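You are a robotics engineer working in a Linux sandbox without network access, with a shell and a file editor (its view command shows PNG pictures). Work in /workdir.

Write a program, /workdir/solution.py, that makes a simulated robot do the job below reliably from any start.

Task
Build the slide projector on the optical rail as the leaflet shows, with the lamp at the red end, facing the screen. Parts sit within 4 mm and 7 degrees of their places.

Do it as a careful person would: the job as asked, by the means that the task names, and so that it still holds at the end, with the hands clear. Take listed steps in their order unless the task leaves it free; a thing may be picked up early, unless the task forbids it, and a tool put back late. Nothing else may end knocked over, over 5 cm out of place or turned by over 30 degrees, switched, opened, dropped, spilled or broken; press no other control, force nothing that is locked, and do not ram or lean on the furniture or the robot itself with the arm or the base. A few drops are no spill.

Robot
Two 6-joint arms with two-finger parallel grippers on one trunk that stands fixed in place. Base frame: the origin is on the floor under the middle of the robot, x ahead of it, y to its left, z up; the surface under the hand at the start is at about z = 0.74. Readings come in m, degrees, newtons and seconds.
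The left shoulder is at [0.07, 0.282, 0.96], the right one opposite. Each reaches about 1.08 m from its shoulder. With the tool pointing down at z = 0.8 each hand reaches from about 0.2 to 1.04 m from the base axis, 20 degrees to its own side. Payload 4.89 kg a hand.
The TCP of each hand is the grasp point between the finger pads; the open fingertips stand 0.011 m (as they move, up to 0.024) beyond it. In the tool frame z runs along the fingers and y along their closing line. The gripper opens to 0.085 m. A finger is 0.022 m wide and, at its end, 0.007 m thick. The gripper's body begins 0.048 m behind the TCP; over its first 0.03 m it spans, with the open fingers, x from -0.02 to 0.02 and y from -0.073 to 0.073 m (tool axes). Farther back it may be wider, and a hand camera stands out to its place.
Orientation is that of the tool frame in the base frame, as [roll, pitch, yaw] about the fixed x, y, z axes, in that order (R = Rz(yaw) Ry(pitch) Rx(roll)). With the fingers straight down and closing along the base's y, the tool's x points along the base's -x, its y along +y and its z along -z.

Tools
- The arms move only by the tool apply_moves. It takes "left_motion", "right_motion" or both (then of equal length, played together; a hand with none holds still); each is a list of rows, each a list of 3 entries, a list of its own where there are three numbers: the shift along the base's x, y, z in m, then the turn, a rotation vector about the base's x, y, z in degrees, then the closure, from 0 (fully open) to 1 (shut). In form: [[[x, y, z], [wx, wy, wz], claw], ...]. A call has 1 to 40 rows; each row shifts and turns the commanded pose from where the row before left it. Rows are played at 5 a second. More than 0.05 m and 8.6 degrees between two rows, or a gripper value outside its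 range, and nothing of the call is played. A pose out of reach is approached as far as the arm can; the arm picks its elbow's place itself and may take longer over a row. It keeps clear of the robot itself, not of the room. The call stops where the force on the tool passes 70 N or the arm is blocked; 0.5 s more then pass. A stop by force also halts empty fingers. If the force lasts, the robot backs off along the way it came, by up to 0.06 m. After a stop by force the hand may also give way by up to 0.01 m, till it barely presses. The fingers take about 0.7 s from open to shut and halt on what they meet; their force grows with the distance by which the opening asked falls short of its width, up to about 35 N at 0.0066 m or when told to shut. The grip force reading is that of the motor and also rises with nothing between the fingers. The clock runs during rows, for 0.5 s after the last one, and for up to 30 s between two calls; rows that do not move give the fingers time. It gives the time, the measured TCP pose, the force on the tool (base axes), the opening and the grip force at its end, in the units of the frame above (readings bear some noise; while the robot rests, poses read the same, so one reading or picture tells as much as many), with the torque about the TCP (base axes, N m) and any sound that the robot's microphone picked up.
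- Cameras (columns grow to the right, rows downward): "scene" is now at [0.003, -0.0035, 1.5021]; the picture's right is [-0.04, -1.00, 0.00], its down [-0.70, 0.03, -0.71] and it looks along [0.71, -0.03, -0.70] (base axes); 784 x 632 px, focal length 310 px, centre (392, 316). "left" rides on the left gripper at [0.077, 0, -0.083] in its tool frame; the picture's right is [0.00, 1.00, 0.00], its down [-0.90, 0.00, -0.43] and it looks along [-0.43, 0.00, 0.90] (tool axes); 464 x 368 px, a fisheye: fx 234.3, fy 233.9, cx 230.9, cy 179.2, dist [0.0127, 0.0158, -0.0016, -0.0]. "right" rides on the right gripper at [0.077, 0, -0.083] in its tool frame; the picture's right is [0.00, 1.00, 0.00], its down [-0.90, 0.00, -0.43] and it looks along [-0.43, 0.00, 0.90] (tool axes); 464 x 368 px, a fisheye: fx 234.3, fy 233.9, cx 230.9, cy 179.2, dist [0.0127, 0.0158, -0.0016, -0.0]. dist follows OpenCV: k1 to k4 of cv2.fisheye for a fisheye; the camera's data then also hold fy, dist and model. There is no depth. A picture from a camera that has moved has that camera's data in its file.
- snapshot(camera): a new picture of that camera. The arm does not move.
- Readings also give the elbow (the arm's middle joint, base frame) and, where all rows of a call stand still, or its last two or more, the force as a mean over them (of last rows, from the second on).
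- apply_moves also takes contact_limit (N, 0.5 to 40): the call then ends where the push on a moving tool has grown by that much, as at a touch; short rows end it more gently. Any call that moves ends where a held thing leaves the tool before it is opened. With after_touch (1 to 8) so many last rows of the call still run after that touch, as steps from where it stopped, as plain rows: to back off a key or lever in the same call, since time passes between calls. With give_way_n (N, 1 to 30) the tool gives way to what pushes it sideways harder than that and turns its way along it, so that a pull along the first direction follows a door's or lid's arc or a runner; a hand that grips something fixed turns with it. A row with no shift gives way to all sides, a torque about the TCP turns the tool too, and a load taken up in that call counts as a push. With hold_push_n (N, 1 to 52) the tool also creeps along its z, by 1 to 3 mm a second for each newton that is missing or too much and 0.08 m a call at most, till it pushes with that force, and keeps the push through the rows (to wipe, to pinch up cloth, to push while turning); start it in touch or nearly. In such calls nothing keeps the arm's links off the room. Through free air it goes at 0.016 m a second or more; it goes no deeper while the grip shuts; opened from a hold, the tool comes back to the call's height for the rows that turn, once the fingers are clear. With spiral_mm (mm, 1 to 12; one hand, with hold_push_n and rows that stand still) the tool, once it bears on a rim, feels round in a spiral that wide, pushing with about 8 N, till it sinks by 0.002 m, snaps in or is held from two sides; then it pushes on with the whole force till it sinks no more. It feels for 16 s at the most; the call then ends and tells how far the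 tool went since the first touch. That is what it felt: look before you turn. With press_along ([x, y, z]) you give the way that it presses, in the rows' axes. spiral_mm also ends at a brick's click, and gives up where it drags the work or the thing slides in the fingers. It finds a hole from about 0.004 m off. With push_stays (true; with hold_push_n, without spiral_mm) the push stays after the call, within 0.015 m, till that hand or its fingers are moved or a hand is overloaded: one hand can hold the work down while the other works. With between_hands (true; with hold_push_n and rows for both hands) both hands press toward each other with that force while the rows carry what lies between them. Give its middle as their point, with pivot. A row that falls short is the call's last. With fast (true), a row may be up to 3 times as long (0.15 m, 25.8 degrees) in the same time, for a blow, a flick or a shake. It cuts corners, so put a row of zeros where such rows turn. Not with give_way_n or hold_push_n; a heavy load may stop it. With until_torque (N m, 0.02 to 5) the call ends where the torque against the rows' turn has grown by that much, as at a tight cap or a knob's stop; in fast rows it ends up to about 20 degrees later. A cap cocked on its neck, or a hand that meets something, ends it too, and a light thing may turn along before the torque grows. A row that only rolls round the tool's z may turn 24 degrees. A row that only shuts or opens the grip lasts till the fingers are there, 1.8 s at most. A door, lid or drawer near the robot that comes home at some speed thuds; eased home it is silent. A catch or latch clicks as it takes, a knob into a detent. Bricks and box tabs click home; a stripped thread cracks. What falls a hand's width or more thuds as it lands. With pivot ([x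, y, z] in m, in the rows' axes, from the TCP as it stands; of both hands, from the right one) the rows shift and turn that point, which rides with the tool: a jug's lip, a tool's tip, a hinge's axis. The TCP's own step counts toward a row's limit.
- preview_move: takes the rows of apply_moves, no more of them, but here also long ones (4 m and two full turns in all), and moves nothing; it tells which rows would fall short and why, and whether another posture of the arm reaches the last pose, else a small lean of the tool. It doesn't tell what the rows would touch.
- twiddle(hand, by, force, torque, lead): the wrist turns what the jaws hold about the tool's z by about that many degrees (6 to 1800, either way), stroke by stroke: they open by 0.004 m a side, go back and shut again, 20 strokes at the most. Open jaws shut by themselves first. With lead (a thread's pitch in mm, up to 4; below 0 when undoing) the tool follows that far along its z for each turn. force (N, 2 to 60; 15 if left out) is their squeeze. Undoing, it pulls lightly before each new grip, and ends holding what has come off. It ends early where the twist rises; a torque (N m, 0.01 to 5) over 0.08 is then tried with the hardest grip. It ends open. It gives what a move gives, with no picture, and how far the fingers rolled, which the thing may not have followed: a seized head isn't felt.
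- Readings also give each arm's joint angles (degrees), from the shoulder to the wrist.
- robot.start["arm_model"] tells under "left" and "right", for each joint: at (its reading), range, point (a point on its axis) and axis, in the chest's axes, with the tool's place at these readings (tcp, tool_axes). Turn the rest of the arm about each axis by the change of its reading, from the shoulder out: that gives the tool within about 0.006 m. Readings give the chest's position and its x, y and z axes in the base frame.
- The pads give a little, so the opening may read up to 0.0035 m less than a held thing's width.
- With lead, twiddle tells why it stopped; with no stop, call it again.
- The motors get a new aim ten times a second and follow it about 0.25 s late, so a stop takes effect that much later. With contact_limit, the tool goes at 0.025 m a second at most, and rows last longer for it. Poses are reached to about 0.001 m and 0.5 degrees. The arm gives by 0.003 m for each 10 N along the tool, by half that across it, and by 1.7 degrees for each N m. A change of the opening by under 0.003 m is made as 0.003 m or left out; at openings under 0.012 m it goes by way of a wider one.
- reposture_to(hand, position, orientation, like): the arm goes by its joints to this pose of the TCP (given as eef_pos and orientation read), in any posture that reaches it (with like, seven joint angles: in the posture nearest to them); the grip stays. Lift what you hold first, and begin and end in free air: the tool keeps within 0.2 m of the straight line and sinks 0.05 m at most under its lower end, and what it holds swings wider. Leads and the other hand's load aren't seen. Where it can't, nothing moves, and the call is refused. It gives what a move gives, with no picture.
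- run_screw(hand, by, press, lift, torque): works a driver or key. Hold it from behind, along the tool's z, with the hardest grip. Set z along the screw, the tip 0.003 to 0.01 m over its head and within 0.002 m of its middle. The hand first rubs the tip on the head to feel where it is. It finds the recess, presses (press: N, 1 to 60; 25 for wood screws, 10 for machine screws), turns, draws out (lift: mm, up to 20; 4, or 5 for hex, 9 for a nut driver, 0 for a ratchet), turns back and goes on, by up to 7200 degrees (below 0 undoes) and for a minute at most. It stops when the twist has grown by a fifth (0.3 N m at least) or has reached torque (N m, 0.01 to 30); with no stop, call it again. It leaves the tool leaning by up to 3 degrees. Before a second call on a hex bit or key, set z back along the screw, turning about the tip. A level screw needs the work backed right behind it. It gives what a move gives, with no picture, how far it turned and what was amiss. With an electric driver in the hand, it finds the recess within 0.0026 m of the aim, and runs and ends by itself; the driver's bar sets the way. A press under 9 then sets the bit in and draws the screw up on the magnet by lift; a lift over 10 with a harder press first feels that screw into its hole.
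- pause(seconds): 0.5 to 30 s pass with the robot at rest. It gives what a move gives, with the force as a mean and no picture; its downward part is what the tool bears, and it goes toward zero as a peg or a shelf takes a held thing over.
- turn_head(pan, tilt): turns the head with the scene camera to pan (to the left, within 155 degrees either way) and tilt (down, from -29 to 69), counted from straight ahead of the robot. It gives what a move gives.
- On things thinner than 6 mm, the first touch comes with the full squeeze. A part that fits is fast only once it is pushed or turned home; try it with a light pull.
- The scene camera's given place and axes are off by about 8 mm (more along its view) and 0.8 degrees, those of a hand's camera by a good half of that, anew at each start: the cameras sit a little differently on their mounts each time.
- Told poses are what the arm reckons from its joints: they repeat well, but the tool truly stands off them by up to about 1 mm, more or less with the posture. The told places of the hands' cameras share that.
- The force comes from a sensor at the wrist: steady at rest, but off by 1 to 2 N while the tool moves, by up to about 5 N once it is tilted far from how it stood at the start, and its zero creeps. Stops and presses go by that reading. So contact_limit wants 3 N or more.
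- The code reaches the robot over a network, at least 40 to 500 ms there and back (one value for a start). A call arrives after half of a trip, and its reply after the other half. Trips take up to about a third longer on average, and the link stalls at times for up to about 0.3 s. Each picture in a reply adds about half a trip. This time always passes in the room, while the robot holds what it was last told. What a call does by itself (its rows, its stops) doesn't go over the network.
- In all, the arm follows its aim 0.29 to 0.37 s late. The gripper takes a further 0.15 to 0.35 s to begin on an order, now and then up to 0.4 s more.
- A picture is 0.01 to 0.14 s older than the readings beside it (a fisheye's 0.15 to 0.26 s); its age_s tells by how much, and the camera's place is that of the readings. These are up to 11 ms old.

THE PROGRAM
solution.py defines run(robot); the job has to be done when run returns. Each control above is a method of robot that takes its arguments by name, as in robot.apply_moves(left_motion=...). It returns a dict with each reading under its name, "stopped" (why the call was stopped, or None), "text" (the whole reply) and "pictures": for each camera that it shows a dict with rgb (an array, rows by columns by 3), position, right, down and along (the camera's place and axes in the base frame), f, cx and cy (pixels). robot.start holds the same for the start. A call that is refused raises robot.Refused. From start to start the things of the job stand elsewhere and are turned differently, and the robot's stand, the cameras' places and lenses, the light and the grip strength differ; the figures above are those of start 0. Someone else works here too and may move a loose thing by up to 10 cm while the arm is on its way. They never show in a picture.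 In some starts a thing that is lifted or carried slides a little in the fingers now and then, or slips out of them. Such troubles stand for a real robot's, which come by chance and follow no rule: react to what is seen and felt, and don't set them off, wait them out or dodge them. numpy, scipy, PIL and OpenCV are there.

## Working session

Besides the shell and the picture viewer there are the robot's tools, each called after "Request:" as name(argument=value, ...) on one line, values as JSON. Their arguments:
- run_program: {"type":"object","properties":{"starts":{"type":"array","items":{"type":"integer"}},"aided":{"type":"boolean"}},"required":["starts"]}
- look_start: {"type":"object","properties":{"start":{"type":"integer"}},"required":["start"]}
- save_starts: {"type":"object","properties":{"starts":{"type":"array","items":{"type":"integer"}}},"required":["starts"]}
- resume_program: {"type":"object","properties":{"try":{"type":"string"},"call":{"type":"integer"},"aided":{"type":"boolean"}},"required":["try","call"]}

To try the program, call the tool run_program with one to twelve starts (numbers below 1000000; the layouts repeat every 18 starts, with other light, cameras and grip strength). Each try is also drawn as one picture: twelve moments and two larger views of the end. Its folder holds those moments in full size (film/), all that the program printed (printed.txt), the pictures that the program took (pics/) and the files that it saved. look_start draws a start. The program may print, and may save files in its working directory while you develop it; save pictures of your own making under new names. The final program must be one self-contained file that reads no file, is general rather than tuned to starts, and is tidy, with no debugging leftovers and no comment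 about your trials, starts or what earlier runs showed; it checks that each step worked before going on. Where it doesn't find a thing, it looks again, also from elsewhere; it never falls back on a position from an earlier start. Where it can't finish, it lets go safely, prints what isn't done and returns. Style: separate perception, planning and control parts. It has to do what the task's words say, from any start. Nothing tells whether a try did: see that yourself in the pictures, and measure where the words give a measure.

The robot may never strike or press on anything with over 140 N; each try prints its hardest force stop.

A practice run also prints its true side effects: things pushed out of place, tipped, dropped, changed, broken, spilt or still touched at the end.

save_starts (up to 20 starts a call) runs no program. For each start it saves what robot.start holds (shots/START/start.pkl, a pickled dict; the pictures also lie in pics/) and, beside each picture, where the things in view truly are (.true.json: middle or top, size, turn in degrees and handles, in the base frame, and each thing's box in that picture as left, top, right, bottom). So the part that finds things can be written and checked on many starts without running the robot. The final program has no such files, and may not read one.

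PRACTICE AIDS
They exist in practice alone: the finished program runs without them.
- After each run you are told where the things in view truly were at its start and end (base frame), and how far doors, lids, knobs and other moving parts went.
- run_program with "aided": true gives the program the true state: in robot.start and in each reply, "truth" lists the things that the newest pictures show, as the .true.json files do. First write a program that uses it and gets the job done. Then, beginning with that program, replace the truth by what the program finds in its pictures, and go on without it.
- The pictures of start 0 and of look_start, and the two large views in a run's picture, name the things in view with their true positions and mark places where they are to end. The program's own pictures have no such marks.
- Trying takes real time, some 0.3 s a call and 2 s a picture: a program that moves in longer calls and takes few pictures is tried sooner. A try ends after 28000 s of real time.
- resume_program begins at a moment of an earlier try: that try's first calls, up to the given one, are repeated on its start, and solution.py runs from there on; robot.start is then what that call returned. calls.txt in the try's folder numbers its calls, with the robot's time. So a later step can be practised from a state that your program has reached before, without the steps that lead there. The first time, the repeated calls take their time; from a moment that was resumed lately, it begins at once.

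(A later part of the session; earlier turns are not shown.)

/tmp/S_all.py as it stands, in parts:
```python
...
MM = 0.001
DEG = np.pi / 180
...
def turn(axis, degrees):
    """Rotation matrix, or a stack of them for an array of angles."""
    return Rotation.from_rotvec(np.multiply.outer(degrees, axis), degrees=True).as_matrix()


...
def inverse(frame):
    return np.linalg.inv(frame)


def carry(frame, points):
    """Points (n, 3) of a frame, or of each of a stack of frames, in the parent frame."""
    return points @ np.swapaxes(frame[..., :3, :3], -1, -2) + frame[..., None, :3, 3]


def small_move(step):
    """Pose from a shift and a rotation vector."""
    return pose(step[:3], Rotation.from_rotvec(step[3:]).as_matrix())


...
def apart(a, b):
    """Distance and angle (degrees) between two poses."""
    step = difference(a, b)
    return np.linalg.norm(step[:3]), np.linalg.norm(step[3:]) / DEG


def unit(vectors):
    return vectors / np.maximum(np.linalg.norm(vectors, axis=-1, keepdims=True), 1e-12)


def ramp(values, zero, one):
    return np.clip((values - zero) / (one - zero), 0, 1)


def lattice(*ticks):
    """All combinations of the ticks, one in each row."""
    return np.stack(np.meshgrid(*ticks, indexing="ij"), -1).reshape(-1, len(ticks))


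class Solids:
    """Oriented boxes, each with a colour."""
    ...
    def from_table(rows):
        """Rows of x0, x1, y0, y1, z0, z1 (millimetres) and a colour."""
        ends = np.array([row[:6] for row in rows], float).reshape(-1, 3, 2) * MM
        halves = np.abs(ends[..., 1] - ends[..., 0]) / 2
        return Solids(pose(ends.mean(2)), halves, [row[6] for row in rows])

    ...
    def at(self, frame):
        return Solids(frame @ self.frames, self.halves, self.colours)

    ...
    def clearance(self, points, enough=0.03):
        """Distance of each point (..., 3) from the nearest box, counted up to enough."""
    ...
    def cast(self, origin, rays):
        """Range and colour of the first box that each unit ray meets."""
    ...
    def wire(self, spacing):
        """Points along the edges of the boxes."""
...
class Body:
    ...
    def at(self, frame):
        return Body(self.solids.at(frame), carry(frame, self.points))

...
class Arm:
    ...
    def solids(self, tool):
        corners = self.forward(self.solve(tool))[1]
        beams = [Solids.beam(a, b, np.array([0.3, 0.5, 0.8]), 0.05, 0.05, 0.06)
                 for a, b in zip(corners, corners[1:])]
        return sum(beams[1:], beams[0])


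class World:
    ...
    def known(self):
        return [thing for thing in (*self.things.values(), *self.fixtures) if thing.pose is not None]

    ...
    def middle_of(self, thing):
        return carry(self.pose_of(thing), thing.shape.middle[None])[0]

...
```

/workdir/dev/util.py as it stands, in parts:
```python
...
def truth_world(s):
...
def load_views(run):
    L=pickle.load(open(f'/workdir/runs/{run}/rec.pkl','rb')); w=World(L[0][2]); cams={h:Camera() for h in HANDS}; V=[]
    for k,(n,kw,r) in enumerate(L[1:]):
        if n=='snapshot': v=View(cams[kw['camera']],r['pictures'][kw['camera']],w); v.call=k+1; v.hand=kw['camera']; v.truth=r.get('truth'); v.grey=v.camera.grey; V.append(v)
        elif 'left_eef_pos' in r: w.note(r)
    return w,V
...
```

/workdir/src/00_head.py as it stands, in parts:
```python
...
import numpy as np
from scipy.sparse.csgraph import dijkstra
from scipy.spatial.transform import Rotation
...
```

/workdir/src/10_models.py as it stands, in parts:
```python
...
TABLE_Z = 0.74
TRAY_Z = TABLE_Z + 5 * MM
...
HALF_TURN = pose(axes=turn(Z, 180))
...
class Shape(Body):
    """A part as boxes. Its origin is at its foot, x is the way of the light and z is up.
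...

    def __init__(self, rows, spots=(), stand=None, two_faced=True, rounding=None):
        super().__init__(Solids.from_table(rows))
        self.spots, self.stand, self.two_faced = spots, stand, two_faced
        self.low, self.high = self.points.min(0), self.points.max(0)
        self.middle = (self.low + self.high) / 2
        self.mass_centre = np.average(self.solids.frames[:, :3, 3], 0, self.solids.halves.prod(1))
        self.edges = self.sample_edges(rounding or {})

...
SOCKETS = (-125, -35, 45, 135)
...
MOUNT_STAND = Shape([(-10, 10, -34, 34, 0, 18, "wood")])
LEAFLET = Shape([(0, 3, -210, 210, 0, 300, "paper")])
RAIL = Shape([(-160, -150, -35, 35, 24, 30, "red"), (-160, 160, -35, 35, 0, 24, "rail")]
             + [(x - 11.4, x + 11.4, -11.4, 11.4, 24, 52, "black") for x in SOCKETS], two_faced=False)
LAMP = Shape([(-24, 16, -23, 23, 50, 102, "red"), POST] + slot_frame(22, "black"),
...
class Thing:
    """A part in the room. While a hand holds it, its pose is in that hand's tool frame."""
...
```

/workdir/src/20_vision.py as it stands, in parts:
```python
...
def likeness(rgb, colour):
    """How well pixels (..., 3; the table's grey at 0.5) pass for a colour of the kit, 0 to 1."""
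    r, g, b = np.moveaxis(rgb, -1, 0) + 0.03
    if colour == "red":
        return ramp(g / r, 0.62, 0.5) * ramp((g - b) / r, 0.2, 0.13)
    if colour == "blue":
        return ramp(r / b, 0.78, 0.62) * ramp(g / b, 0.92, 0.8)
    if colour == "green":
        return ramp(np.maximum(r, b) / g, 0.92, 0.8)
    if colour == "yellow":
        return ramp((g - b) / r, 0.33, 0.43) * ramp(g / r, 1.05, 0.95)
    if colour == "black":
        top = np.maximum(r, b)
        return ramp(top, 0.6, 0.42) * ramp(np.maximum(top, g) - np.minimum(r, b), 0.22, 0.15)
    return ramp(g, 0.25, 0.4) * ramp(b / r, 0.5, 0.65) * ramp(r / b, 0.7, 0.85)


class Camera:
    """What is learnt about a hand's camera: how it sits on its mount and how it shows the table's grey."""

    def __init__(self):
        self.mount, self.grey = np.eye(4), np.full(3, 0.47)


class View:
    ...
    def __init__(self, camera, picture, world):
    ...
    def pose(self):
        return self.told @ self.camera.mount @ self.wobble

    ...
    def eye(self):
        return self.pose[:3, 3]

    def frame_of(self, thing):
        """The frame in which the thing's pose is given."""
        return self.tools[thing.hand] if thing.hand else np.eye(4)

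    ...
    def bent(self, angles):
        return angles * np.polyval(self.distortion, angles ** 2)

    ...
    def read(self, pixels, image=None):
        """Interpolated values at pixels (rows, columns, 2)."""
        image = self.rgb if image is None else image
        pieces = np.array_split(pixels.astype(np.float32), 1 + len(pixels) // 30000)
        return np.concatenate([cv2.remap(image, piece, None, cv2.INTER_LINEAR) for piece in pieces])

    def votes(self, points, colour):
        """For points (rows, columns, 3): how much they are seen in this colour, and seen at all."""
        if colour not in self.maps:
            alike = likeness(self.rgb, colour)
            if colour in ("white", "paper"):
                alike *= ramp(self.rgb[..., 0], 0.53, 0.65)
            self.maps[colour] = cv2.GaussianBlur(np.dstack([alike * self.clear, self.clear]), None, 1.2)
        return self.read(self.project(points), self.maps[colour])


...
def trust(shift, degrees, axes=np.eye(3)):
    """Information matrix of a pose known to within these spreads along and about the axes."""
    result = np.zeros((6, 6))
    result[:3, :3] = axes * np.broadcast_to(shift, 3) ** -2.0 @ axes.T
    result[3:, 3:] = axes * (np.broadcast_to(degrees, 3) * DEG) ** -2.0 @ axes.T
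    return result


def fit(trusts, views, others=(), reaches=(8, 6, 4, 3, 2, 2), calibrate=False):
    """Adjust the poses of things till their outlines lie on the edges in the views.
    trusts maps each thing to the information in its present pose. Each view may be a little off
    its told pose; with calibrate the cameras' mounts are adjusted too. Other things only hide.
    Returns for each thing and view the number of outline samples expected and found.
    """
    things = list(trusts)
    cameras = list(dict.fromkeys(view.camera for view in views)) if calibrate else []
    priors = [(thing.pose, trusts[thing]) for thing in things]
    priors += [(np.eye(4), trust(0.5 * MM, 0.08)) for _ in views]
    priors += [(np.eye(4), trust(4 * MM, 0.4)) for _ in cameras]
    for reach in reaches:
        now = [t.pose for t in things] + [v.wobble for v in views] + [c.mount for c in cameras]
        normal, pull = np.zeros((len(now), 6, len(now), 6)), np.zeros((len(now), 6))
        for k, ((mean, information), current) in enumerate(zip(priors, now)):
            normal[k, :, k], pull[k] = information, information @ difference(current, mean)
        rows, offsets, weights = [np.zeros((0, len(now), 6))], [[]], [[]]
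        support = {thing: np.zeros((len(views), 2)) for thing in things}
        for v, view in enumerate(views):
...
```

View /workdir/v/a.png

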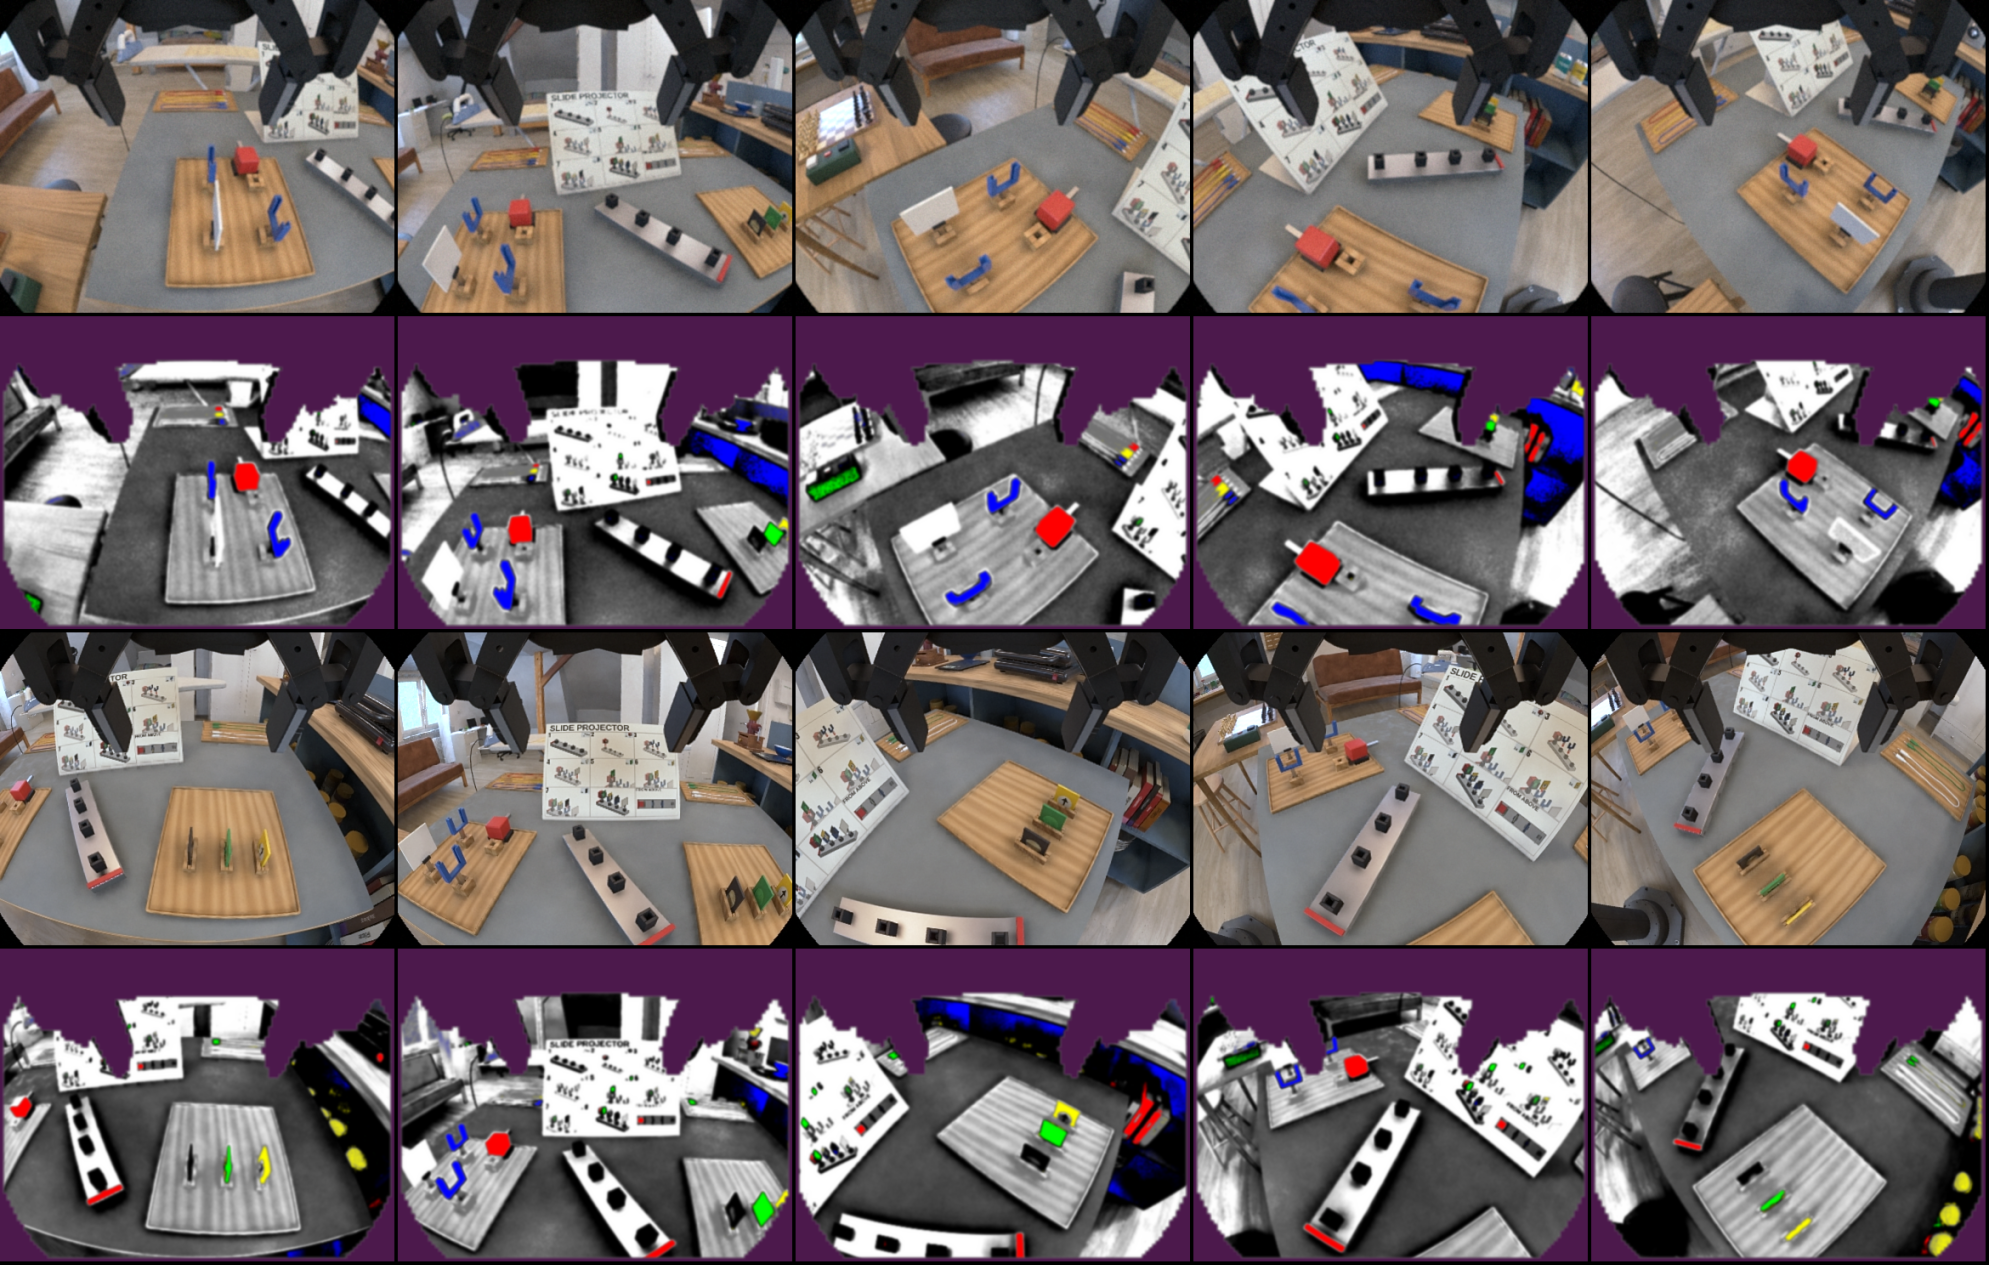

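```bash
cd /workdir && cat > /tmp/t.py <<'E'
import sys; sys.path.insert(0,'/workdir/dev')
from util import *
import collections,os
D=collections.defaultdict(list)
for run in sorted(os.listdir('runs')):
    if run[:3] not in('007','008'): continue
    _,V=load_views(run); w,st=truth_world(int(run.split('start')[1]))
    T=list(w.things.values()); P0=[t.pose for t in T]
    sup=fit({t:trust(3*MM,3) for t in T},V,w.fixtures,calibrate=True)
    print(run,[f'{np.linalg.norm(carry(p,t.shape.middle[None])-w.middle_of(t))*1000:.1f}/{sup[t][:,1].sum()/sup[t][:,0].sum():.2f}' for p,t in zip(P0,T)],V[0].camera.mount[:3,3]*1000,V[-1].camera.mount[:3,3]*1000)
    sc=sum((t.shape.solids.at(t.pose) for t in w.known()),Solids.from_table([(-90,90,-100,100,-5,0,'tray')]).at(w.things['colour filter'].pose))
    for v in V:
        px=lattice(np.arange(368.),np.arange(464.))[:,::-1]; sp=(px-v.centre)/v.focal; tb=np.linspace(0,1.5,60)
        a=np.interp(np.linalg.norm(sp,axis=1,keepdims=True),v.bent(tb),tb); rays=np.hstack([unit(sp)*np.sin(a),np.cos(a)])@v.pose[:3,:3].T
        rays=rays.reshape(368,464,3)[::2,::2].reshape(-1,3)
        lab=sc.cast(v.eye,rays)[1].reshape(184,232); 
        for c in set(lab.ravel())-{''}:
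            m=cv2.erode(((lab==c)&(cv2.erode(v.clear,np.ones((25,25)))[::2,::2]>.99)).astype(np.uint8),np.ones((3,3)))>0
            D[c].append(v.rgb[::2,::2][m])
for c in D:
    p=np.concatenate(D[c]); r,g,b=(p+.03).T; q=[2,10,50,90,98]
    print(c,len(p),'r',np.percentile(r,q).round(2),'g/r',np.percentile(g/r,q).round(2),'b/r',np.percentile(b/r,q).round(2),'\n     ',{k:round(float(likeness(p,k).mean()),2) for k in('red','blue','green','yellow','black','white')})
E
python3 /tmp/t.py
```

```text
007_start13 ['0.7/0.98', '0.6/0.90', '0.4/0.90', '1.2/0.94', '0.8/0.96', '0.8/0.86', '2.4/0.94', '1.3/0.91'] [-3.8742  1.074   0.4739] [ 1.232  -1.4215  2.087 ]
008_start36 ['0.6/0.96', '7.4/0.50', '1.0/0.86', '0.9/0.95', '1.5/0.96', '1.5/0.91', '1.6/0.93', '1.6/0.98'] [ 3.7656  1.1045 -0.0474] [ 2.6026  2.9712 -1.308 ]
008_start37 ['1.1/0.97', '2.8/0.93', '1.5/0.88', '2.5/0.93', '1.3/0.97', '1.2/0.91', '1.5/0.91', '0.8/0.99'] [-1.1007  0.0961 -8.0075] [-0.0085  0.0511 -0.2863]
008_start38 ['0.2/0.96', '0.5/0.89', '0.9/0.87', '0.8/0.91', '1.5/0.90', '2.1/0.84', '1.3/0.91', '0.9/0.94'] [0.8279 0.8183 2.8098] [ 5.5019 -3.9055 -0.8474]
008_start39 ['0.9/0.93', '1.6/0.90', '1.2/0.88', '2.5/0.94', '0.8/0.96', '1.5/0.81', '0.7/0.89', '0.5/0.97'] [ -1.3709   4.8425 -12.27  ] [6.2062 2.9152 5.8048]
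008_start42 ['0.8/0.99', '0.6/0.91', '0.4/0.89', '0.7/0.92', '0.3/0.95', '1.2/0.92', '1.8/0.97', '0.6/0.95'] [-2.9831  3.0591  0.5433] [-1.6056 -2.5367  2.1364]
008_start44 ['0.5/0.97', '2.3/0.88', '0.9/0.91', '2.4/0.96', '1.1/0.98', '1.8/0.94', '1.3/0.94', '1.2/0.98'] [ 3.0297 -0.3472 -3.1001] [-0.6177  3.1534  1.9098]
008_start46 ['0.5/0.97', '0.9/0.88', '0.6/0.84', '2.0/0.93', '1.1/0.94', '0.3/0.95', '1.0/0.96', '0.5/0.97'] [ 1.3445  0.2267 -2.2251] [ 4.0653 -1.3752  4.8198]
008_start47 ['0.4/0.98', '1.1/0.89', '0.8/0.90', '1.3/0.93', '0.7/0.96', '1.4/0.87', '1.9/0.84', '0.7/0.94'] [ 2.5944 -0.0834 -6.3484] [3.2569 0.7312 7.8931]
008_start48 ['0.9/0.95', '1.5/0.85', '0.7/0.89', '2.2/0.93', '1.5/0.99', '1.6/0.86', '1.2/0.88', '1.0/0.93'] [ 0.8248 -0.7318 -5.8689] [5.8725 3.2695 5.8092]
008_start52 ['1.3/0.97', '1.6/0.91', '1.2/0.91', '2.2/0.95', '1.5/0.93', '1.5/0.87', '0.8/0.95', '1.2/0.94'] [ 4.5881  3.743  -1.0974] [-1.3108  4.6192  0.4907]
008_start53 ['1.1/0.96', '1.0/0.87', '1.5/0.88', '2.5/0.95', '1.9/0.96', '1.6/0.91', '1.4/0.95', '1.3/0.97'] [-0.8498  3.1692 -4.17  ] [-0.5124  1.895   2.8156]
wood 13402 r [0.38 0.45 0.58 0.74 0.81] g/r [0.7  0.74 0.78 0.81 0.82] b/r [0.42 0.48 0.56 0.61 0.63] 
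      {'red': 0.0, 'blue': 0.0, 'green': 0.0, 'yellow': 0.0, 'black': 0.02, 'white': 0.37}
white 8022 r [0.62 0.66 0.73 0.79 0.83] g/r [0.93 0.94 0.96 0.99 1.03] b/r [0.9  0.91 0.93 1.03 1.13] 
      {'red': 0.0, 'blue': 0.0, 'green': 0.0, 'yellow': 0.0, 'black': 0.0, 'white': 1.0}
rail 64620 r [0.33 0.44 0.68 0.86 0.95] g/r [0.9  0.92 0.96 1.02 1.06] b/r [0.84 0.87 0.96 1.06 1.13] 
      {'red': 0.0, 'blue': 0.0, 'green': 0.0, 'yellow': 0.0, 'black': 0.16, 'white': 0.98}
black 15626 r [0.08 0.13 0.19 0.31 0.47] g/r [0.78 0.84 0.95 1.02 1.07] b/r [0.58 0.69 0.97 1.09 1.18] 
      {'red': 0.0, 'blue': 0.0, 'green': 0.0, 'yellow': 0.0, 'black': 0.99, 'white': 0.07}
steel 300 r [0.38 0.42 0.52 0.85 0.92] g/r [0.76 0.78 0.82 0.96 0.99] b/r [0.55 0.58 0.66 0.95 1.02] 
      {'red': 0.0, 'blue': 0.0, 'green': 0.0, 'yellow': 0.0, 'black': 0.26, 'white': 0.76}
red 12307 r [0.55 0.6  0.76 0.84 0.87] g/r [0.34 0.35 0.41 0.48 0.84] b/r [0.28 0.3  0.37 0.45 0.79] 
      {'red': 0.96, 'blue': 0.0, 'green': 0.0, 'yellow': 0.0, 'black': 0.0, 'white': 0.04}
tray 85809 r [0.56 0.61 0.73 0.8  0.83] g/r [0.76 0.77 0.78 0.8  0.81] b/r [0.51 0.53 0.56 0.59 0.6 ] 
      {'red': 0.0, 'blue': 0.0, 'green': 0.0, 'yellow': 0.0, 'black': 0.0, 'white': 0.38}
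blue 5816 r [0.09 0.15 0.23 0.33 0.41] g/r [1.02 1.15 1.38 1.67 2.17] b/r [1.42 1.71 2.28 3.09 4.45] 
      {'red': 0.0, 'blue': 0.97, 'green': 0.0, 'yellow': 0.0, 'black': 0.03, 'white': 0.01}
yellow 2186 r [0.25 0.53 0.67 0.73 0.79] g/r [0.77 0.78 0.8  0.91 0.94] b/r [0.2  0.21 0.29 0.79 0.86] 
      {'red': 0.0, 'blue': 0.0, 'green': 0.0, 'yellow': 0.66, 'black': 0.09, 'white': 0.22}
green 2463 r [0.21 0.23 0.26 0.31 0.36] g/r [1.27 1.35 1.56 1.7  1.79] b/r [0.72 0.78 0.88 0.98 1.02] 
      {'red': 0.0, 'blue': 0.0, 'green': 1.0, 'yellow': 0.0, 'black': 0.67, 'white': 0.92}
```

```bash
cd /workdir && python3 - <<'E'
p='src/20_vision.py';s=open(p).read()
a=s.index('    if colour == "black":');b=s.index("class Camera")
s=s[:a]+'''    if colour == "black":
        top = np.maximum(r, b)
        return ramp(top, 0.52, 0.38) * ramp(abs(r - b), 0.2, 0.13) * ramp(top / g, 0.75, 0.88)
    if colour == "steel":
        return ramp(g, 0.25, 0.4) * ramp(b / r, 0.5, 0.65) * ramp(r / b, 0.7, 0.85)
    return ramp(g, 0.25, 0.4) * ramp(b / r, 0.66, 0.8) * ramp(r / b, 0.7, 0.85)


'''+s[b:]
s=s.replace("ramp(self.rgb[..., 0], 0.53, 0.65)","ramp(self.rgb[..., 1], 0.52, 0.62)").replace("trust(4 * MM, 0.4)","trust((4 * MM, 4 * MM, 7 * MM), 0.4)")
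open(p,'w').write(s)
p='src/10_models.py';s=open(p).read()
s=s.replace('''    def __init__(self, rows, spots=(), stand=None, two_faced=True, rounding=None):
        super().__init__(Solids.from_table(rows))
        self.spots, self.stand, self.two_faced = spots, stand, two_faced
''','''    def __init__(self, rows, spots=(), stand=None, two_faced=True, rounding=None, lean=0):
        super().__init__(Solids.from_table(rows))
        self.spots, self.stand, self.two_faced = spots, stand, two_faced
        self.upright = pose(Z * (TRAY_Z if stand else TABLE_Z), turn(Y, lean))
''').replace('0, 300, "paper")])','0, 300, "paper")], lean=30)')
open(p,'w').write(s)
E
cat > src/25_search.py <<'E'


@lru_cache(maxsize=None)
def pattern_of(shape):
    """For each plain colour of the shape: points within its boxes, and as many just outside their edges."""
    chance, pattern = np.random.default_rng(0), {}
    for colour in dict.fromkeys(shape.solids.colours):
        if colour not in ("steel", "rail"):
            boxes = shape.solids[shape.solids.colours == colour]
            chosen = chance.choice(len(boxes.halves), 48, p=boxes.halves.prod(1) / boxes.halves.prod(1).sum())
            within = boxes.frames[chosen, :3, 3] + boxes.halves[chosen] * chance.uniform(-0.9, 0.9, (48, 3))
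            reach = max(8 * MM, boxes.halves.max() / 8)
            around = chance.choice(boxes.wire(3 * MM), 600) + unit(chance.normal(size=(600, 3))) * reach
            pattern[colour] = within, around[boxes.clearance(around) > 0.7 * reach][:48]
    return pattern


def colour_share(views, colour, points_in):
    """The share of the views in which points show the colour; points_in gives them for a view."""
    votes = sum(view.votes(points_in(view), colour) for view in views)
    return votes[..., 0] / (votes[..., 1] + 0.7)


def colour_match(thing, poses, views):
    """How well the thing's colours fill its shape and end there, at each of a stack of poses."""
    matches = []
    for colour, (within, around) in pattern_of(thing.shape).items():
        points = np.vstack([within, around])
        shares = colour_share(views, colour, lambda view: carry(view.frame_of(thing) @ poses, points))
        matches.append(shares[:, :len(within)].mean(1) - shares[:, len(within):].mean(1))
    return np.mean(matches, 0)


def distinct(shape, poses, count):
    """The first poses that differ clearly from one another."""
    corners, chosen = lattice(*zip(shape.low, shape.high)), []
    facings = [np.eye(4), HALF_TURN] if shape.two_faced else [np.eye(4)]
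    while len(poses) and len(chosen) < count:
        chosen.append(poses[0])
        for facing in facings:
            moved = carry(poses, corners) - carry(chosen[-1] @ facing, corners)
            poses = poses[np.linalg.norm(moved, axis=2).mean(1) > 10 * MM]
    return np.array(chosen)


def climb(shape, seeds, merit, freedom):
    """Improve the best seeds by ever smaller random moves along the free axes; the best come first."""
    chance = np.random.default_rng(0)
    poses = distinct(shape, seeds[np.argsort(-merit(seeds))], 16)
    for scale in np.geomspace(1, 0.12, 8):
        steps = chance.normal(size=(24, 6)) * np.repeat([6 * MM, 15 * DEG], 3) * freedom * scale
        steps[0] = 0
        pivots = pose(carry(poses, shape.mass_centre[None]))
        trials = pivots @ np.array([small_move(step) for step in steps]) @ inverse(pivots) @ poses[:, None]
        poses = trials[range(len(poses)), merit(trials.reshape(-1, 4, 4)).reshape(len(poses), -1).argmax(1)]
    return poses[np.argsort(-merit(poses))]


def guesses_on_table(thing, views, others, upright):
    """Likely poses of the thing anywhere on the table, by its colours."""
    shape, chance = thing.shape, np.random.default_rng(len(views))
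    colour, (within, _) = next(iter(pattern_of(shape).items()))
    taken = sum((t.shape.solids.at(t.pose) for t in others),
                Solids.from_table([(0, 2000, -2000, 2000, 0, TABLE_Z / MM - 4, "")]))
    ticks = (np.arange(low, high, 8 * MM) for low, high in ((0.55, 1.3), (-0.68, 0.68), (TABLE_Z, TABLE_Z + 0.14)))
    cells = np.stack(np.meshgrid(*ticks, indexing="ij"), -1) + 3 * MM
    shares = colour_share(views, colour, lambda view: cells.reshape(len(cells), -1, 3)).reshape(cells.shape[:3])
    odds = (np.maximum(shares - uniform_filter(shares, 9), 0) * shares) ** 3 * (taken.clearance(cells) > 6 * MM)
    anchors = chance.choice(cells.reshape(-1, 3), 3000, p=(odds.ravel() + 1e-12) / (odds.ravel() + 1e-12).sum())
    if upright:
        axes = turn(Z, chance.uniform(0, 360, 3000)) @ shape.upright[:3, :3]
    else:
        axes = Rotation.random(3000, chance).as_matrix()
    seeds = pose(anchors, axes) @ pose(-chance.choice(within, 3000))
    if upright:
        seeds[:, 2, 3] = shape.upright[2, 3]

    def merit(poses):
        sunk = -np.minimum(taken.clearance(carry(poses, shape.points[::3]), MM), 0)
        return colour_match(thing, poses, views) - 5 * sunk.max(1)

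    return distinct(shape, climb(shape, seeds, merit, [1, 1, 0, 0, 0, 1] if upright else 1), 3 if upright else 6)


def best_fit(thing, guesses, information, views, others):
    """Fit the thing from each guess and leave it at the best. Returns the share of its outline found."""
    results = []
    for thing.pose in guesses:
        expected, found = fit({thing: information}, views, others)[thing].sum(0)
        results.append((found - 0.55 * expected, found / (expected + 10), thing.pose))
    _, share, thing.pose = max(results, key=lambda result: result[0])
    return share
E
cat > /tmp/t.py <<'E'
import sys; sys.path.insert(0,'/workdir/dev')
from util import *
import collections,os
runs=[r for r in sorted(os.listdir('runs')) if r[:3] in('007','008')][int(sys.argv[1])::2]
for run in runs:
    w,V=load_views(run); tw,st=truth_world(int(run.split('start')[1])); t0=time.time()
    out=[];found=[]
    leaf=Thing('leaflet',LEAFLET)
    for t in [w.things['rail'],leaf,*list(w.things.values())[1:]]:
        for up in (True,False):
            G=guesses_on_table(t,V,found,up); cm=colour_match(t,G,V)
            sh=best_fit(t,G,trust((.01,.01,.002),(1,1,10)) if up else trust(.01,15),V,found)
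            out.append(f'{t.name[:6]} {cm[0]:.2f}/{cm[1]:.2f} {sh:.2f}')
            if t.name=='rail': fit({t:trust((.01,.01,.002),(1,1,10))},V,calibrate=True); break
            if sh>.6: break
        found.append(t)
        if t.name!='leaflet': out.append('(%.0f)'%min(np.linalg.norm(tw.middle_of(u)-w.middle_of(t))*1000 for u in tw.things.values() if u.shape is t.shape))
        else: out.append(str(w.middle_of(t).round(3)))
    print(run,' '.join(out),f'{time.time()-t0:.0f}s',flush=True)
E
export OMP_NUM_THREADS=1 OPENBLAS_NUM_THREADS=1; (python3 /tmp/t.py 0 > /tmp/a.txt 2>&1 &  python3 /tmp/t.py 1 > /tmp/b.txt 2>&1; wait); cat /tmp/a.txt /tmp/b.txt
```

```text
Traceback (most recent call last):
  File "/tmp/t.py", line 11, in <module>
    G=guesses_on_table(t,V,found,up); cm=colour_match(t,G,V)
  File "/tmp/S_all.py", line 758, in guesses_on_table
    odds = (np.maximum(shares - uniform_filter(shares, 9), 0) * shares) ** 3 * (taken.clearance(cells) > 6 * MM)
                                ^^^^^^^^^^^^^^
NameError: name 'uniform_filter' is not defined
Traceback (most recent call last):
  File "/tmp/t.py", line 11, in <module>
    G=guesses_on_table(t,V,found,up); cm=colour_match(t,G,V)
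  File "/tmp/S_all.py", line 758, in guesses_on_table
    odds = (np.maximum(shares - uniform_filter(shares, 9), 0) * shares) ** 3 * (taken.clearance(cells) > 6 * MM)
                                ^^^^^^^^^^^^^^
NameError: name 'uniform_filter' is not defined
```

```bash
cd /workdir && sed -i 's/^from scipy.sparse.csgraph/from scipy.ndimage import uniform_filter\nfrom scipy.sparse.csgraph/' src/00_head.py && cp /tmp/t.py dev/search_test.py
cat > dev/par.sh <<'E'
#!/bin/bash
export OMP_NUM_THREADS=1 OPENBLAS_NUM_THREADS=1; f=$1; shift
python3 $f 0 "$@" > /tmp/a.txt 2>&1 &  python3 $f 1 "$@" > /tmp/b.txt 2>&1; wait; cat /tmp/a.txt /tmp/b.txt
E
chmod +x dev/par.sh; dev/par.sh dev/search_test.py
```

```text
Traceback (most recent call last):
  File "/workdir/dev/search_test.py", line 13, in <module>
    out.append(f'{t.name[:6]} {cm[0]:.2f}/{cm[1]:.2f} {sh:.2f}')
                                           ~~^^^
IndexError: index 1 is out of bounds for axis 0 with size 1
Traceback (most recent call last):
  File "/workdir/dev/search_test.py", line 13, in <module>
    out.append(f'{t.name[:6]} {cm[0]:.2f}/{cm[1]:.2f} {sh:.2f}')
                                           ~~^^^
IndexError: index 1 is out of bounds for axis 0 with size 1
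```

```bash
cd /workdir && sed -i 's/{cm\[0\]:.2f}\/{cm\[1\]:.2f}/{cm[0]:.2f}x{len(cm)}/' dev/search_test.py; dev/par.sh dev/search_test.py
```

```text
007_start13 rail 0.51x3 0.97 (1) leafle 0.46x3 0.95 [ 1.103 -0.065  0.875] lamp 0.12x3 0.38 lamp 0.41x6 0.86 (1) first  0.56x3 0.82 (1) second 0.56x3 0.84 (2) screen 0.48x2 0.88 (1) colour 0.48x1 0.53 colour 0.55x6 0.57 (2) arrow  0.36x3 0.74 (3) lens 0.49x3 0.62 (1) 8s
008_start37 rail 0.50x3 0.96 (3) leafle 0.45x3 0.95 [1.152 0.016 0.87 ] lamp 0.12x2 0.14 lamp 0.44x6 0.85 (3) first  0.50x3 0.84 (4) second 0.50x3 0.83 (2) screen 0.47x1 0.90 (2) colour 0.53x1 0.57 colour 0.56x6 0.60 (3) arrow  0.42x3 0.67 (2) lens 0.45x3 0.64 (12) 7s
008_start39 rail 0.33x3 0.75 (5) leafle 0.44x3 0.91 [ 1.208 -0.036  0.869] lamp 0.43x3 0.83 (5) first  0.49x3 0.83 (5) second 0.49x3 0.78 (4) screen 0.34x3 0.88 (4) colour 0.46x2 0.58 colour 0.49x6 0.57 (5) arrow  0.39x3 0.67 (5) lens 0.45x3 0.64 (4) 7s
008_start44 rail 0.44x3 0.96 (1) leafle 0.46x3 0.97 [ 1.191 -0.087  0.874] lamp 0.13x3 0.33 lamp 0.43x6 0.82 (2) first  0.50x3 0.86 (2) second 0.51x3 0.83 (2) screen 0.44x3 0.91 (2) colour 0.45x2 0.60 (2) arrow  0.39x3 0.69 (2) lens 0.47x3 0.39 lens 0.48x6 0.65 (1) 9s
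008_start47 rail 0.47x3 0.92 (0) leafle 0.48x3 0.50 leafle 0.50x6 0.20 [1.068 0.108 0.941] lamp 0.45x3 0.82 (2) first  0.49x3 0.82 (1) second 0.48x3 0.86 (1) screen 0.46x1 0.89 (1) colour 0.55x1 0.55 colour 0.57x6 0.55 (2) arrow  0.33x3 0.65 (1) lens 0.49x3 0.62 (0) 8s
008_start52 rail 0.38x3 0.95 (3) leafle 0.45x3 0.92 [1.123 0.02  0.87 ] lamp 0.45x3 0.84 (3) first  0.46x3 0.82 (3) second 0.46x3 0.84 (4) screen 0.34x3 0.84 (3) colour 0.49x1 0.56 colour 0.50x6 0.56 (3) arrow  0.32x3 0.68 (2) lens 0.49x3 0.63 (2) 7s
008_start36 rail 0.47x3 0.96 (2) leafle 0.46x3 0.50 leafle 0.46x6 0.44 [ 1.133 -0.088  1.005] lamp 0.11x3 0.32 lamp 0.44x6 0.84 (2) first  0.52x3 0.87 (1) second 0.51x3 0.76 (1) screen 0.42x2 0.88 (2) colour 0.56x1 0.62 (3) arrow  0.39x3 0.69 (3) lens 0.48x3 0.66 (2) 9s
008_start38 rail 0.16x3 0.19 (644) leafle 0.44x3 0.69 [1.202 0.068 0.877] lamp 0.39x3 0.80 (4) first  0.50x3 0.81 (6) second 0.45x3 0.81 (5) screen 0.42x3 0.86 (3) colour 0.42x1 0.48 colour 0.53x6 0.48 (10) arrow  0.27x3 0.55 arrow  0.40x6 0.53 (11) lens 0.42x3 0.26 lens 0.52x6 0.40 (339) 8s
008_start42 rail 0.47x3 0.97 (1) leafle 0.45x3 0.94 [ 1.115 -0.073  0.874] lamp 0.43x3 0.83 (1) first  0.53x3 0.80 (0) second 0.53x3 0.83 (0) screen 0.47x2 0.89 (1) colour 0.47x2 0.54 colour 0.53x6 0.66 (9) arrow  0.35x3 0.75 (1) lens 0.46x3 0.62 (1) 7s
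008_start46 rail 0.52x3 0.94 (1) leafle 0.48x3 0.96 [1.143 0.071 0.873] lamp 0.20x2 0.22 lamp 0.44x6 0.86 (2) first  0.52x3 0.85 (2) second 0.52x3 0.85 (2) screen 0.46x1 0.82 (1) colour 0.56x1 0.62 (1) arrow  0.40x3 0.70 (2) lens 0.47x3 0.65 (1) 8s
008_start48 rail 0.26x3 0.28 (189) leafle 0.49x3 0.94 [1.173 0.111 0.874] lamp 0.10x3 0.10 lamp 0.42x6 0.73 (3) first  0.50x3 0.82 (0) second 0.50x3 0.82 (0) screen 0.48x2 0.89 (1) colour 0.48x1 0.57 colour 0.55x6 0.55 (2) arrow  0.38x3 0.62 (1) lens 0.42x3 0.64 (1) 8s
008_start53 rail 0.28x3 0.49 (92) leafle 0.48x3 0.96 [1.148 0.068 0.873] lamp 0.19x3 0.22 lamp 0.38x6 0.42 (36) first  0.53x3 0.87 (3) second 0.53x3 0.87 (3) screen 0.47x2 0.87 (2) colour 0.52x1 0.57 colour 0.55x6 0.60 (2) arrow  0.41x3 0.69 (3) lens 0.45x3 0.62 (2) 8s
```

```bash
cd /workdir && python3 - <<'E'
p='src/25_search.py';s=open(p).read()
s=s.replace('if colour not in ("steel", "rail"):','if colour != "steel":')
s=s.replace('''    for scale in np.geomspace(1, 0.12, 8):
        steps = chance.normal(size=(24, 6)) * np.repeat([6 * MM, 15 * DEG], 3) * freedom * scale
''','''    stride = np.repeat([(shape.high - shape.low).max() / 14, 15 * DEG], 3) * freedom
    for scale in np.geomspace(1, 0.07, 10):
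        steps = chance.normal(size=(24, 6)) * stride * scale
''')
s=s.replace('''    return distinct(shape, climb(shape, seeds, merit, [1, 1, 0, 0, 0, 1] if upright else 1), 3 if upright else 6)
''','''    poses = climb(shape, seeds, merit, [1, 1, 0, 0, 0, 1] if upright else 1)
    centre = pose(within.mean(0))
    if upright:
        return distinct(shape, climb(shape, np.concatenate([poses, pose(poses[:, :3, 3], HALF_TURN[:3, :3] @ poses[:, :3, :3])]), merit, [1, 1, 0, 0, 0, 1]), 2)
    tumbled = poses[:2, None] @ centre @ pose(axes=Rotation.create_group("O").as_matrix()) @ inverse(centre)
    return distinct(shape, climb(shape, tumbled.reshape(-1, 4, 4), merit, 1), 6)
''')
s=s.replace('''def best_fit(''','''def stands_of(things):
    """The stands of those things that are upright at the height of their tray."""
    return [Thing("stand", t.shape.stand, t.pose) for t in things
            if t.shape.stand and not t.hand and t.pose[2, 2] > 0.98 and abs(t.pose[2, 3] - TRAY_Z) < 6 * MM]


def share_found(support):
    expected, found = support.sum(0)
    return found / (expected + 10)


def best_fit(''')
s=s.replace('''        expected, found = fit({thing: information}, views, others)[thing].sum(0)
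        results.append((found - 0.55 * expected, found / (expected + 10), thing.pose))
''','''        support = fit({thing: information}, views, [*others, *stands_of([thing])])[thing]
        results.append((support.sum(0) @ [-0.55, 1], share_found(support), thing.pose))
''')
open(p,'w').write(s)
p='src/20_vision.py';s=open(p).read()
s=s.replace('if colour in ("white", "paper"):','if colour in ("white", "paper", "rail"):')
open(p,'w').write(s)
p='src/10_models.py';s=open(p).read()
s=s.replace('''RAIL = Shape([(-160, -150, -35, 35, 24, 30, "red"), (-160, 160, -35, 35, 0, 24, "rail")]
             + [(x - 11.4, x + 11.4, -11.4, 11.4, 24, 52, "black") for x in SOCKETS], two_faced=False)''','''RAIL = Shape([(x - 11.4, x + 11.4, -11.4, 11.4, 24, 52, "black") for x in SOCKETS]
             + [(-160, -150, -35, 35, 24, 30, "red"), (-160, 160, -35, 35, 0, 24, "rail")], two_faced=False)''')
open(p,'w').write(s)
E
cat > dev/search_test.py <<'E'
from util import *
import collections,os
runs=[r for r in sorted(os.listdir('runs')) if r[:3] in('007','008')][int(sys.argv[1])::2]
for run in runs:
    w,V=load_views(run); tw,st=truth_world(int(run.split('start')[1])); t0=time.time()
    out=[];found=[]
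    leaf=Thing('leaflet',LEAFLET); cm={}
    for t in [leaf,*w.things.values()]:
        G=guesses_on_table(t,V,found,True); cm[t]=colour_match(t,G,V)[0]; t.pose=G[0]
        if cm[t]>.24: found.append(t)
    sup=fit({t:trust((.01,.01,.002),(1,1,10)) for t in found},V,stands_of(found),(8,8,6,4,3,2,2),calibrate=True)
    for t in cm:
        sh=share_found(sup[t]) if t in sup else 0
        out.append(f'{t.name[:4]} {cm[t]:.2f} {sh:.2f}')
        if sh<.7:
            o=[u for u in found if u is not t]; o+=stands_of(o)
            G=[g for up in (True,False) for g in guesses_on_table(t,V,o,up)]
            out.append('>%.2f'%best_fit(t,G,trust(.01,15),V,o))
        if t.name!='leaflet': out.append('(%.0f)'%min(np.linalg.norm(tw.middle_of(u)-w.middle_of(t))*1000 for u in tw.things.values() if u.shape is t.shape))
    print(run,' '.join(out),f'{time.time()-t0:.0f}s',flush=True)
E
dev/par.sh dev/search_test.py
```

```text
007_start13 leaf 0.46 0.94 rail 0.46 0.98 (1) lamp 0.11 0.00 >0.87 (2) firs 0.54 0.93 (2) seco 0.54 0.93 (2) scre 0.45 0.94 (1) colo 0.45 0.83 (1) arro 0.34 0.91 (1) lens 0.47 0.91 (1) 11s
008_start37 leaf 0.44 0.95 rail 0.46 0.96 (2) lamp 0.12 0.00 >0.85 (2) firs 0.44 0.87 (2) seco 0.41 0.92 (3) scre 0.43 0.94 (1) colo 0.53 0.88 (2) arro 0.40 0.89 (2) lens 0.44 0.96 (2) 10s
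008_start39 leaf 0.44 0.52 >0.53 rail 0.34 0.93 (2) lamp 0.39 0.90 (2) firs 0.40 0.87 (2) seco 0.39 0.87 (2) scre 0.30 0.95 (2) colo 0.40 0.81 (2) arro 0.34 0.84 (3) lens 0.39 0.36 >0.90 (2) 10s
008_start44 leaf 0.45 0.25 >0.96 rail 0.41 0.97 (0) lamp 0.14 0.00 >0.82 (2) firs 0.47 0.95 (2) seco 0.44 0.90 (1) scre 0.44 0.96 (1) colo 0.46 0.87 (2) arro 0.36 0.90 (1) lens 0.43 0.33 >0.49 (194) 13s
008_start47 leaf 0.48 0.17 >0.93 rail 0.43 0.98 (0) lamp 0.43 0.88 (1) firs 0.43 0.93 (1) seco 0.42 0.93 (1) scre 0.44 0.90 (1) colo 0.52 0.81 (1) arro 0.30 0.81 (1) lens 0.49 0.42 >0.92 (1) 11s
008_start52 leaf 0.46 0.92 rail 0.36 0.97 (2) lamp 0.39 0.90 (2) firs 0.33 0.89 (2) seco 0.33 0.89 (2) scre 0.27 0.90 (2) colo 0.46 0.83 (2) arro 0.31 0.89 (1) lens 0.45 0.92 (2) 7s
008_start36 leaf 0.46 0.49 >0.50 rail 0.43 0.96 (1) lamp 0.10 0.00 >0.89 (2) firs 0.45 0.95 (1) seco 0.45 0.95 (1) scre 0.37 0.94 (1) colo 0.57 0.89 (2) arro 0.39 0.88 (2) lens 0.46 0.93 (2) 13s
008_start38 leaf 0.45 0.94 rail 0.32 0.96 (0) lamp 0.39 0.88 (1) firs 0.42 0.85 (1) seco 0.42 0.85 (1) scre 0.41 0.88 (2) colo 0.43 0.65 >0.86 (3) arro 0.28 0.69 >0.88 (2) lens 0.41 0.35 >0.91 (1) 12s
008_start42 leaf 0.45 0.94 rail 0.43 0.98 (1) lamp 0.40 0.91 (1) firs 0.48 0.91 (1) seco 0.45 0.88 (1) scre 0.42 0.94 (1) colo 0.48 0.88 (2) arro 0.36 0.86 (1) lens 0.45 0.92 (1) 7s
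008_start46 leaf 0.46 0.96 rail 0.47 0.97 (1) lamp 0.18 0.00 >0.86 (2) firs 0.50 0.83 (1) seco 0.50 0.83 (1) scre 0.41 0.92 (1) colo 0.52 0.94 (1) arro 0.34 0.94 (1) lens 0.45 0.95 (1) 9s
008_start48 leaf 0.48 0.95 rail 0.40 0.95 (2) lamp 0.11 0.00 >0.79 (2) firs 0.45 0.88 (2) seco 0.40 0.92 (3) scre 0.47 0.97 (1) colo 0.48 0.83 (3) arro 0.34 0.85 (1) lens 0.41 0.90 (2) 10s
008_start53 leaf 0.48 0.96 rail 0.40 0.95 (2) lamp 0.17 0.00 >0.87 (2) firs 0.47 0.87 (2) seco 0.46 0.87 (2) scre 0.41 0.94 (2) colo 0.49 0.88 (3) arro 0.41 0.92 (2) lens 0.46 0.94 (2) 9s
```

```bash
cd /workdir && python3 - <<'E'
p='src/25_search.py';s=open(p).read()
a=s.index("    centre = pose(within.mean(0))\n    if upright");b=s.index("    tumbled =")
s=s[:a]+'''    if upright:
        return distinct(shape, poses, 6)
    centre = pose(within.mean(0))
'''+s[b:]
s=s.replace('''    return distinct(shape, climb(shape, tumbled.reshape(-1, 4, 4), merit, 1), 6)''','''    return np.concatenate([distinct(shape, poses, 5, 25 * MM),
                           distinct(shape, climb(shape, tumbled.reshape(-1, 4, 4), merit, 1), 5)])''')
s=s.replace("def distinct(shape, poses, count):","def distinct(shape, poses, count, least=10 * MM):").replace(".mean(1) > 10 * MM]",".mean(1) > least]").replace("seeds[np.argsort(-merit(seeds))], 16)","seeds[np.argsort(-merit(seeds))], 20, 18 * MM)")
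open(p,'w').write(s)
p='dev/search_test.py';s=open(p).read()
s=s.replace("t.pose=G[0]\n        if cm[t]>.24","cm[t]=best_fit(t,G,trust((.01,.01,.002),(1,1,10)),V,found+stands_of(found)); out.append(str(np.argmin([apart(g,t.pose)[0] for g in G])))\n        if cm[t]>.5")
open(p,'w').write(s)
E
dev/par.sh dev/search_test.py
```

```text
007_start13 2 0 4 1 1 0 0 0 0 leaf 0.85 0.95 rail 0.97 0.98 (1) lamp 0.24 0.00 >0.87 (1) firs 0.88 0.89 (0) seco 0.87 0.89 (0) scre 0.93 0.95 (1) colo 0.71 0.85 (1) arro 0.88 0.91 (2) lens 0.82 0.91 (2) 13s
008_start37 3 0 3 1 1 1 3 0 0 leaf 0.90 0.95 rail 0.96 0.96 (4) lamp 0.27 0.00 >0.85 (4) firs 0.91 0.92 (5) seco 0.91 0.92 (5) scre 0.91 0.87 (3) colo 0.86 0.85 (4) arro 0.83 0.89 (3) lens 0.92 0.95 (3) 13s
008_start39 1 0 2 1 1 3 1 0 1 leaf 0.66 0.91 rail 0.75 0.93 (5) lamp 0.87 0.82 (6) firs 0.83 0.85 (7) seco 0.83 0.85 (7) scre 0.87 0.88 (5) colo 0.57 0.62 >0.83 (7) arro 0.76 0.67 >0.91 (7) lens 0.58 0.91 (5) 13s
008_start44 0 0 0 0 0 1 0 0 1 leaf 0.81 0.97 rail 0.96 0.97 (2) lamp 0.24 0.00 >0.82 (2) firs 0.92 0.94 (2) seco 0.93 0.94 (2) scre 0.96 0.97 (1) colo 0.75 0.89 (4) arro 0.82 0.71 (4) lens 0.73 0.93 (3) 13s
008_start47 3 0 0 1 0 1 0 0 1 leaf 0.27 0.00 >0.92 rail 0.92 0.98 (1) lamp 0.88 0.88 (1) firs 0.87 0.88 (1) seco 0.87 0.92 (2) scre 0.85 0.94 (1) colo 0.71 0.82 (1) arro 0.73 0.79 (3) lens 0.73 0.91 (1) 12s
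008_start52 0 0 1 1 1 0 0 0 0 leaf 0.78 0.91 rail 0.95 0.96 (5) lamp 0.85 0.90 (6) firs 0.89 0.85 (7) seco 0.89 0.85 (7) scre 0.65 0.74 (5) colo 0.76 0.83 (4) arro 0.76 0.90 (3) lens 0.84 0.92 (4) 9s
008_start36 1 0 5 0 1 0 0 0 0 leaf 0.45 0.00 >0.56 rail 0.96 0.96 (3) lamp 0.13 0.00 >0.89 (3) firs 0.90 0.95 (3) seco 0.88 0.95 (3) scre 0.88 0.91 (3) colo 0.91 0.87 (3) arro 0.86 0.88 (4) lens 0.92 0.92 (3) 15s
008_start38 0 0 0 1 1 0 3 1 4 leaf 0.71 0.94 rail 0.95 0.96 (0) lamp 0.88 0.88 (0) firs 0.90 0.89 (1) seco 0.89 0.89 (1) scre 0.93 0.88 (2) colo 0.67 0.82 (2) arro 0.79 0.86 (1) lens 0.81 0.90 (1) 10s
008_start42 1 0 0 1 0 1 0 0 0 leaf 0.79 0.94 rail 0.97 0.98 (1) lamp 0.89 0.90 (1) firs 0.84 0.87 (1) seco 0.85 0.91 (1) scre 0.95 0.94 (1) colo 0.71 0.88 (2) arro 0.82 0.90 (1) lens 0.75 0.92 (1) 10s
008_start46 1 0 4 1 1 1 1 0 0 leaf 0.86 0.96 rail 0.93 0.97 (2) lamp 0.22 0.00 >0.86 (3) firs 0.91 0.91 (4) seco 0.91 0.91 (4) scre 0.92 0.89 (2) colo 0.87 0.92 (1) arro 0.83 0.88 (1) lens 0.85 0.96 (1) 13s
008_start48 0 0 3 1 1 2 0 0 0 leaf 0.32 0.00 >0.95 rail 0.92 0.95 (2) lamp 0.15 0.00 >0.79 (1) firs 0.89 0.91 (2) seco 0.90 0.91 (2) scre 0.94 0.97 (1) colo 0.88 0.79 (3) arro 0.80 0.84 (0) lens 0.83 0.90 (2) 16s
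008_start53 0 0 5 1 1 0 3 0 0 leaf 0.90 0.96 rail 0.94 0.95 (3) lamp 0.20 0.00 >0.87 (3) firs 0.94 0.94 (4) seco 0.94 0.94 (4) scre 0.91 0.93 (3) colo 0.86 0.83 (4) arro 0.91 0.91 (3) lens 0.88 0.94 (4) 13s
```

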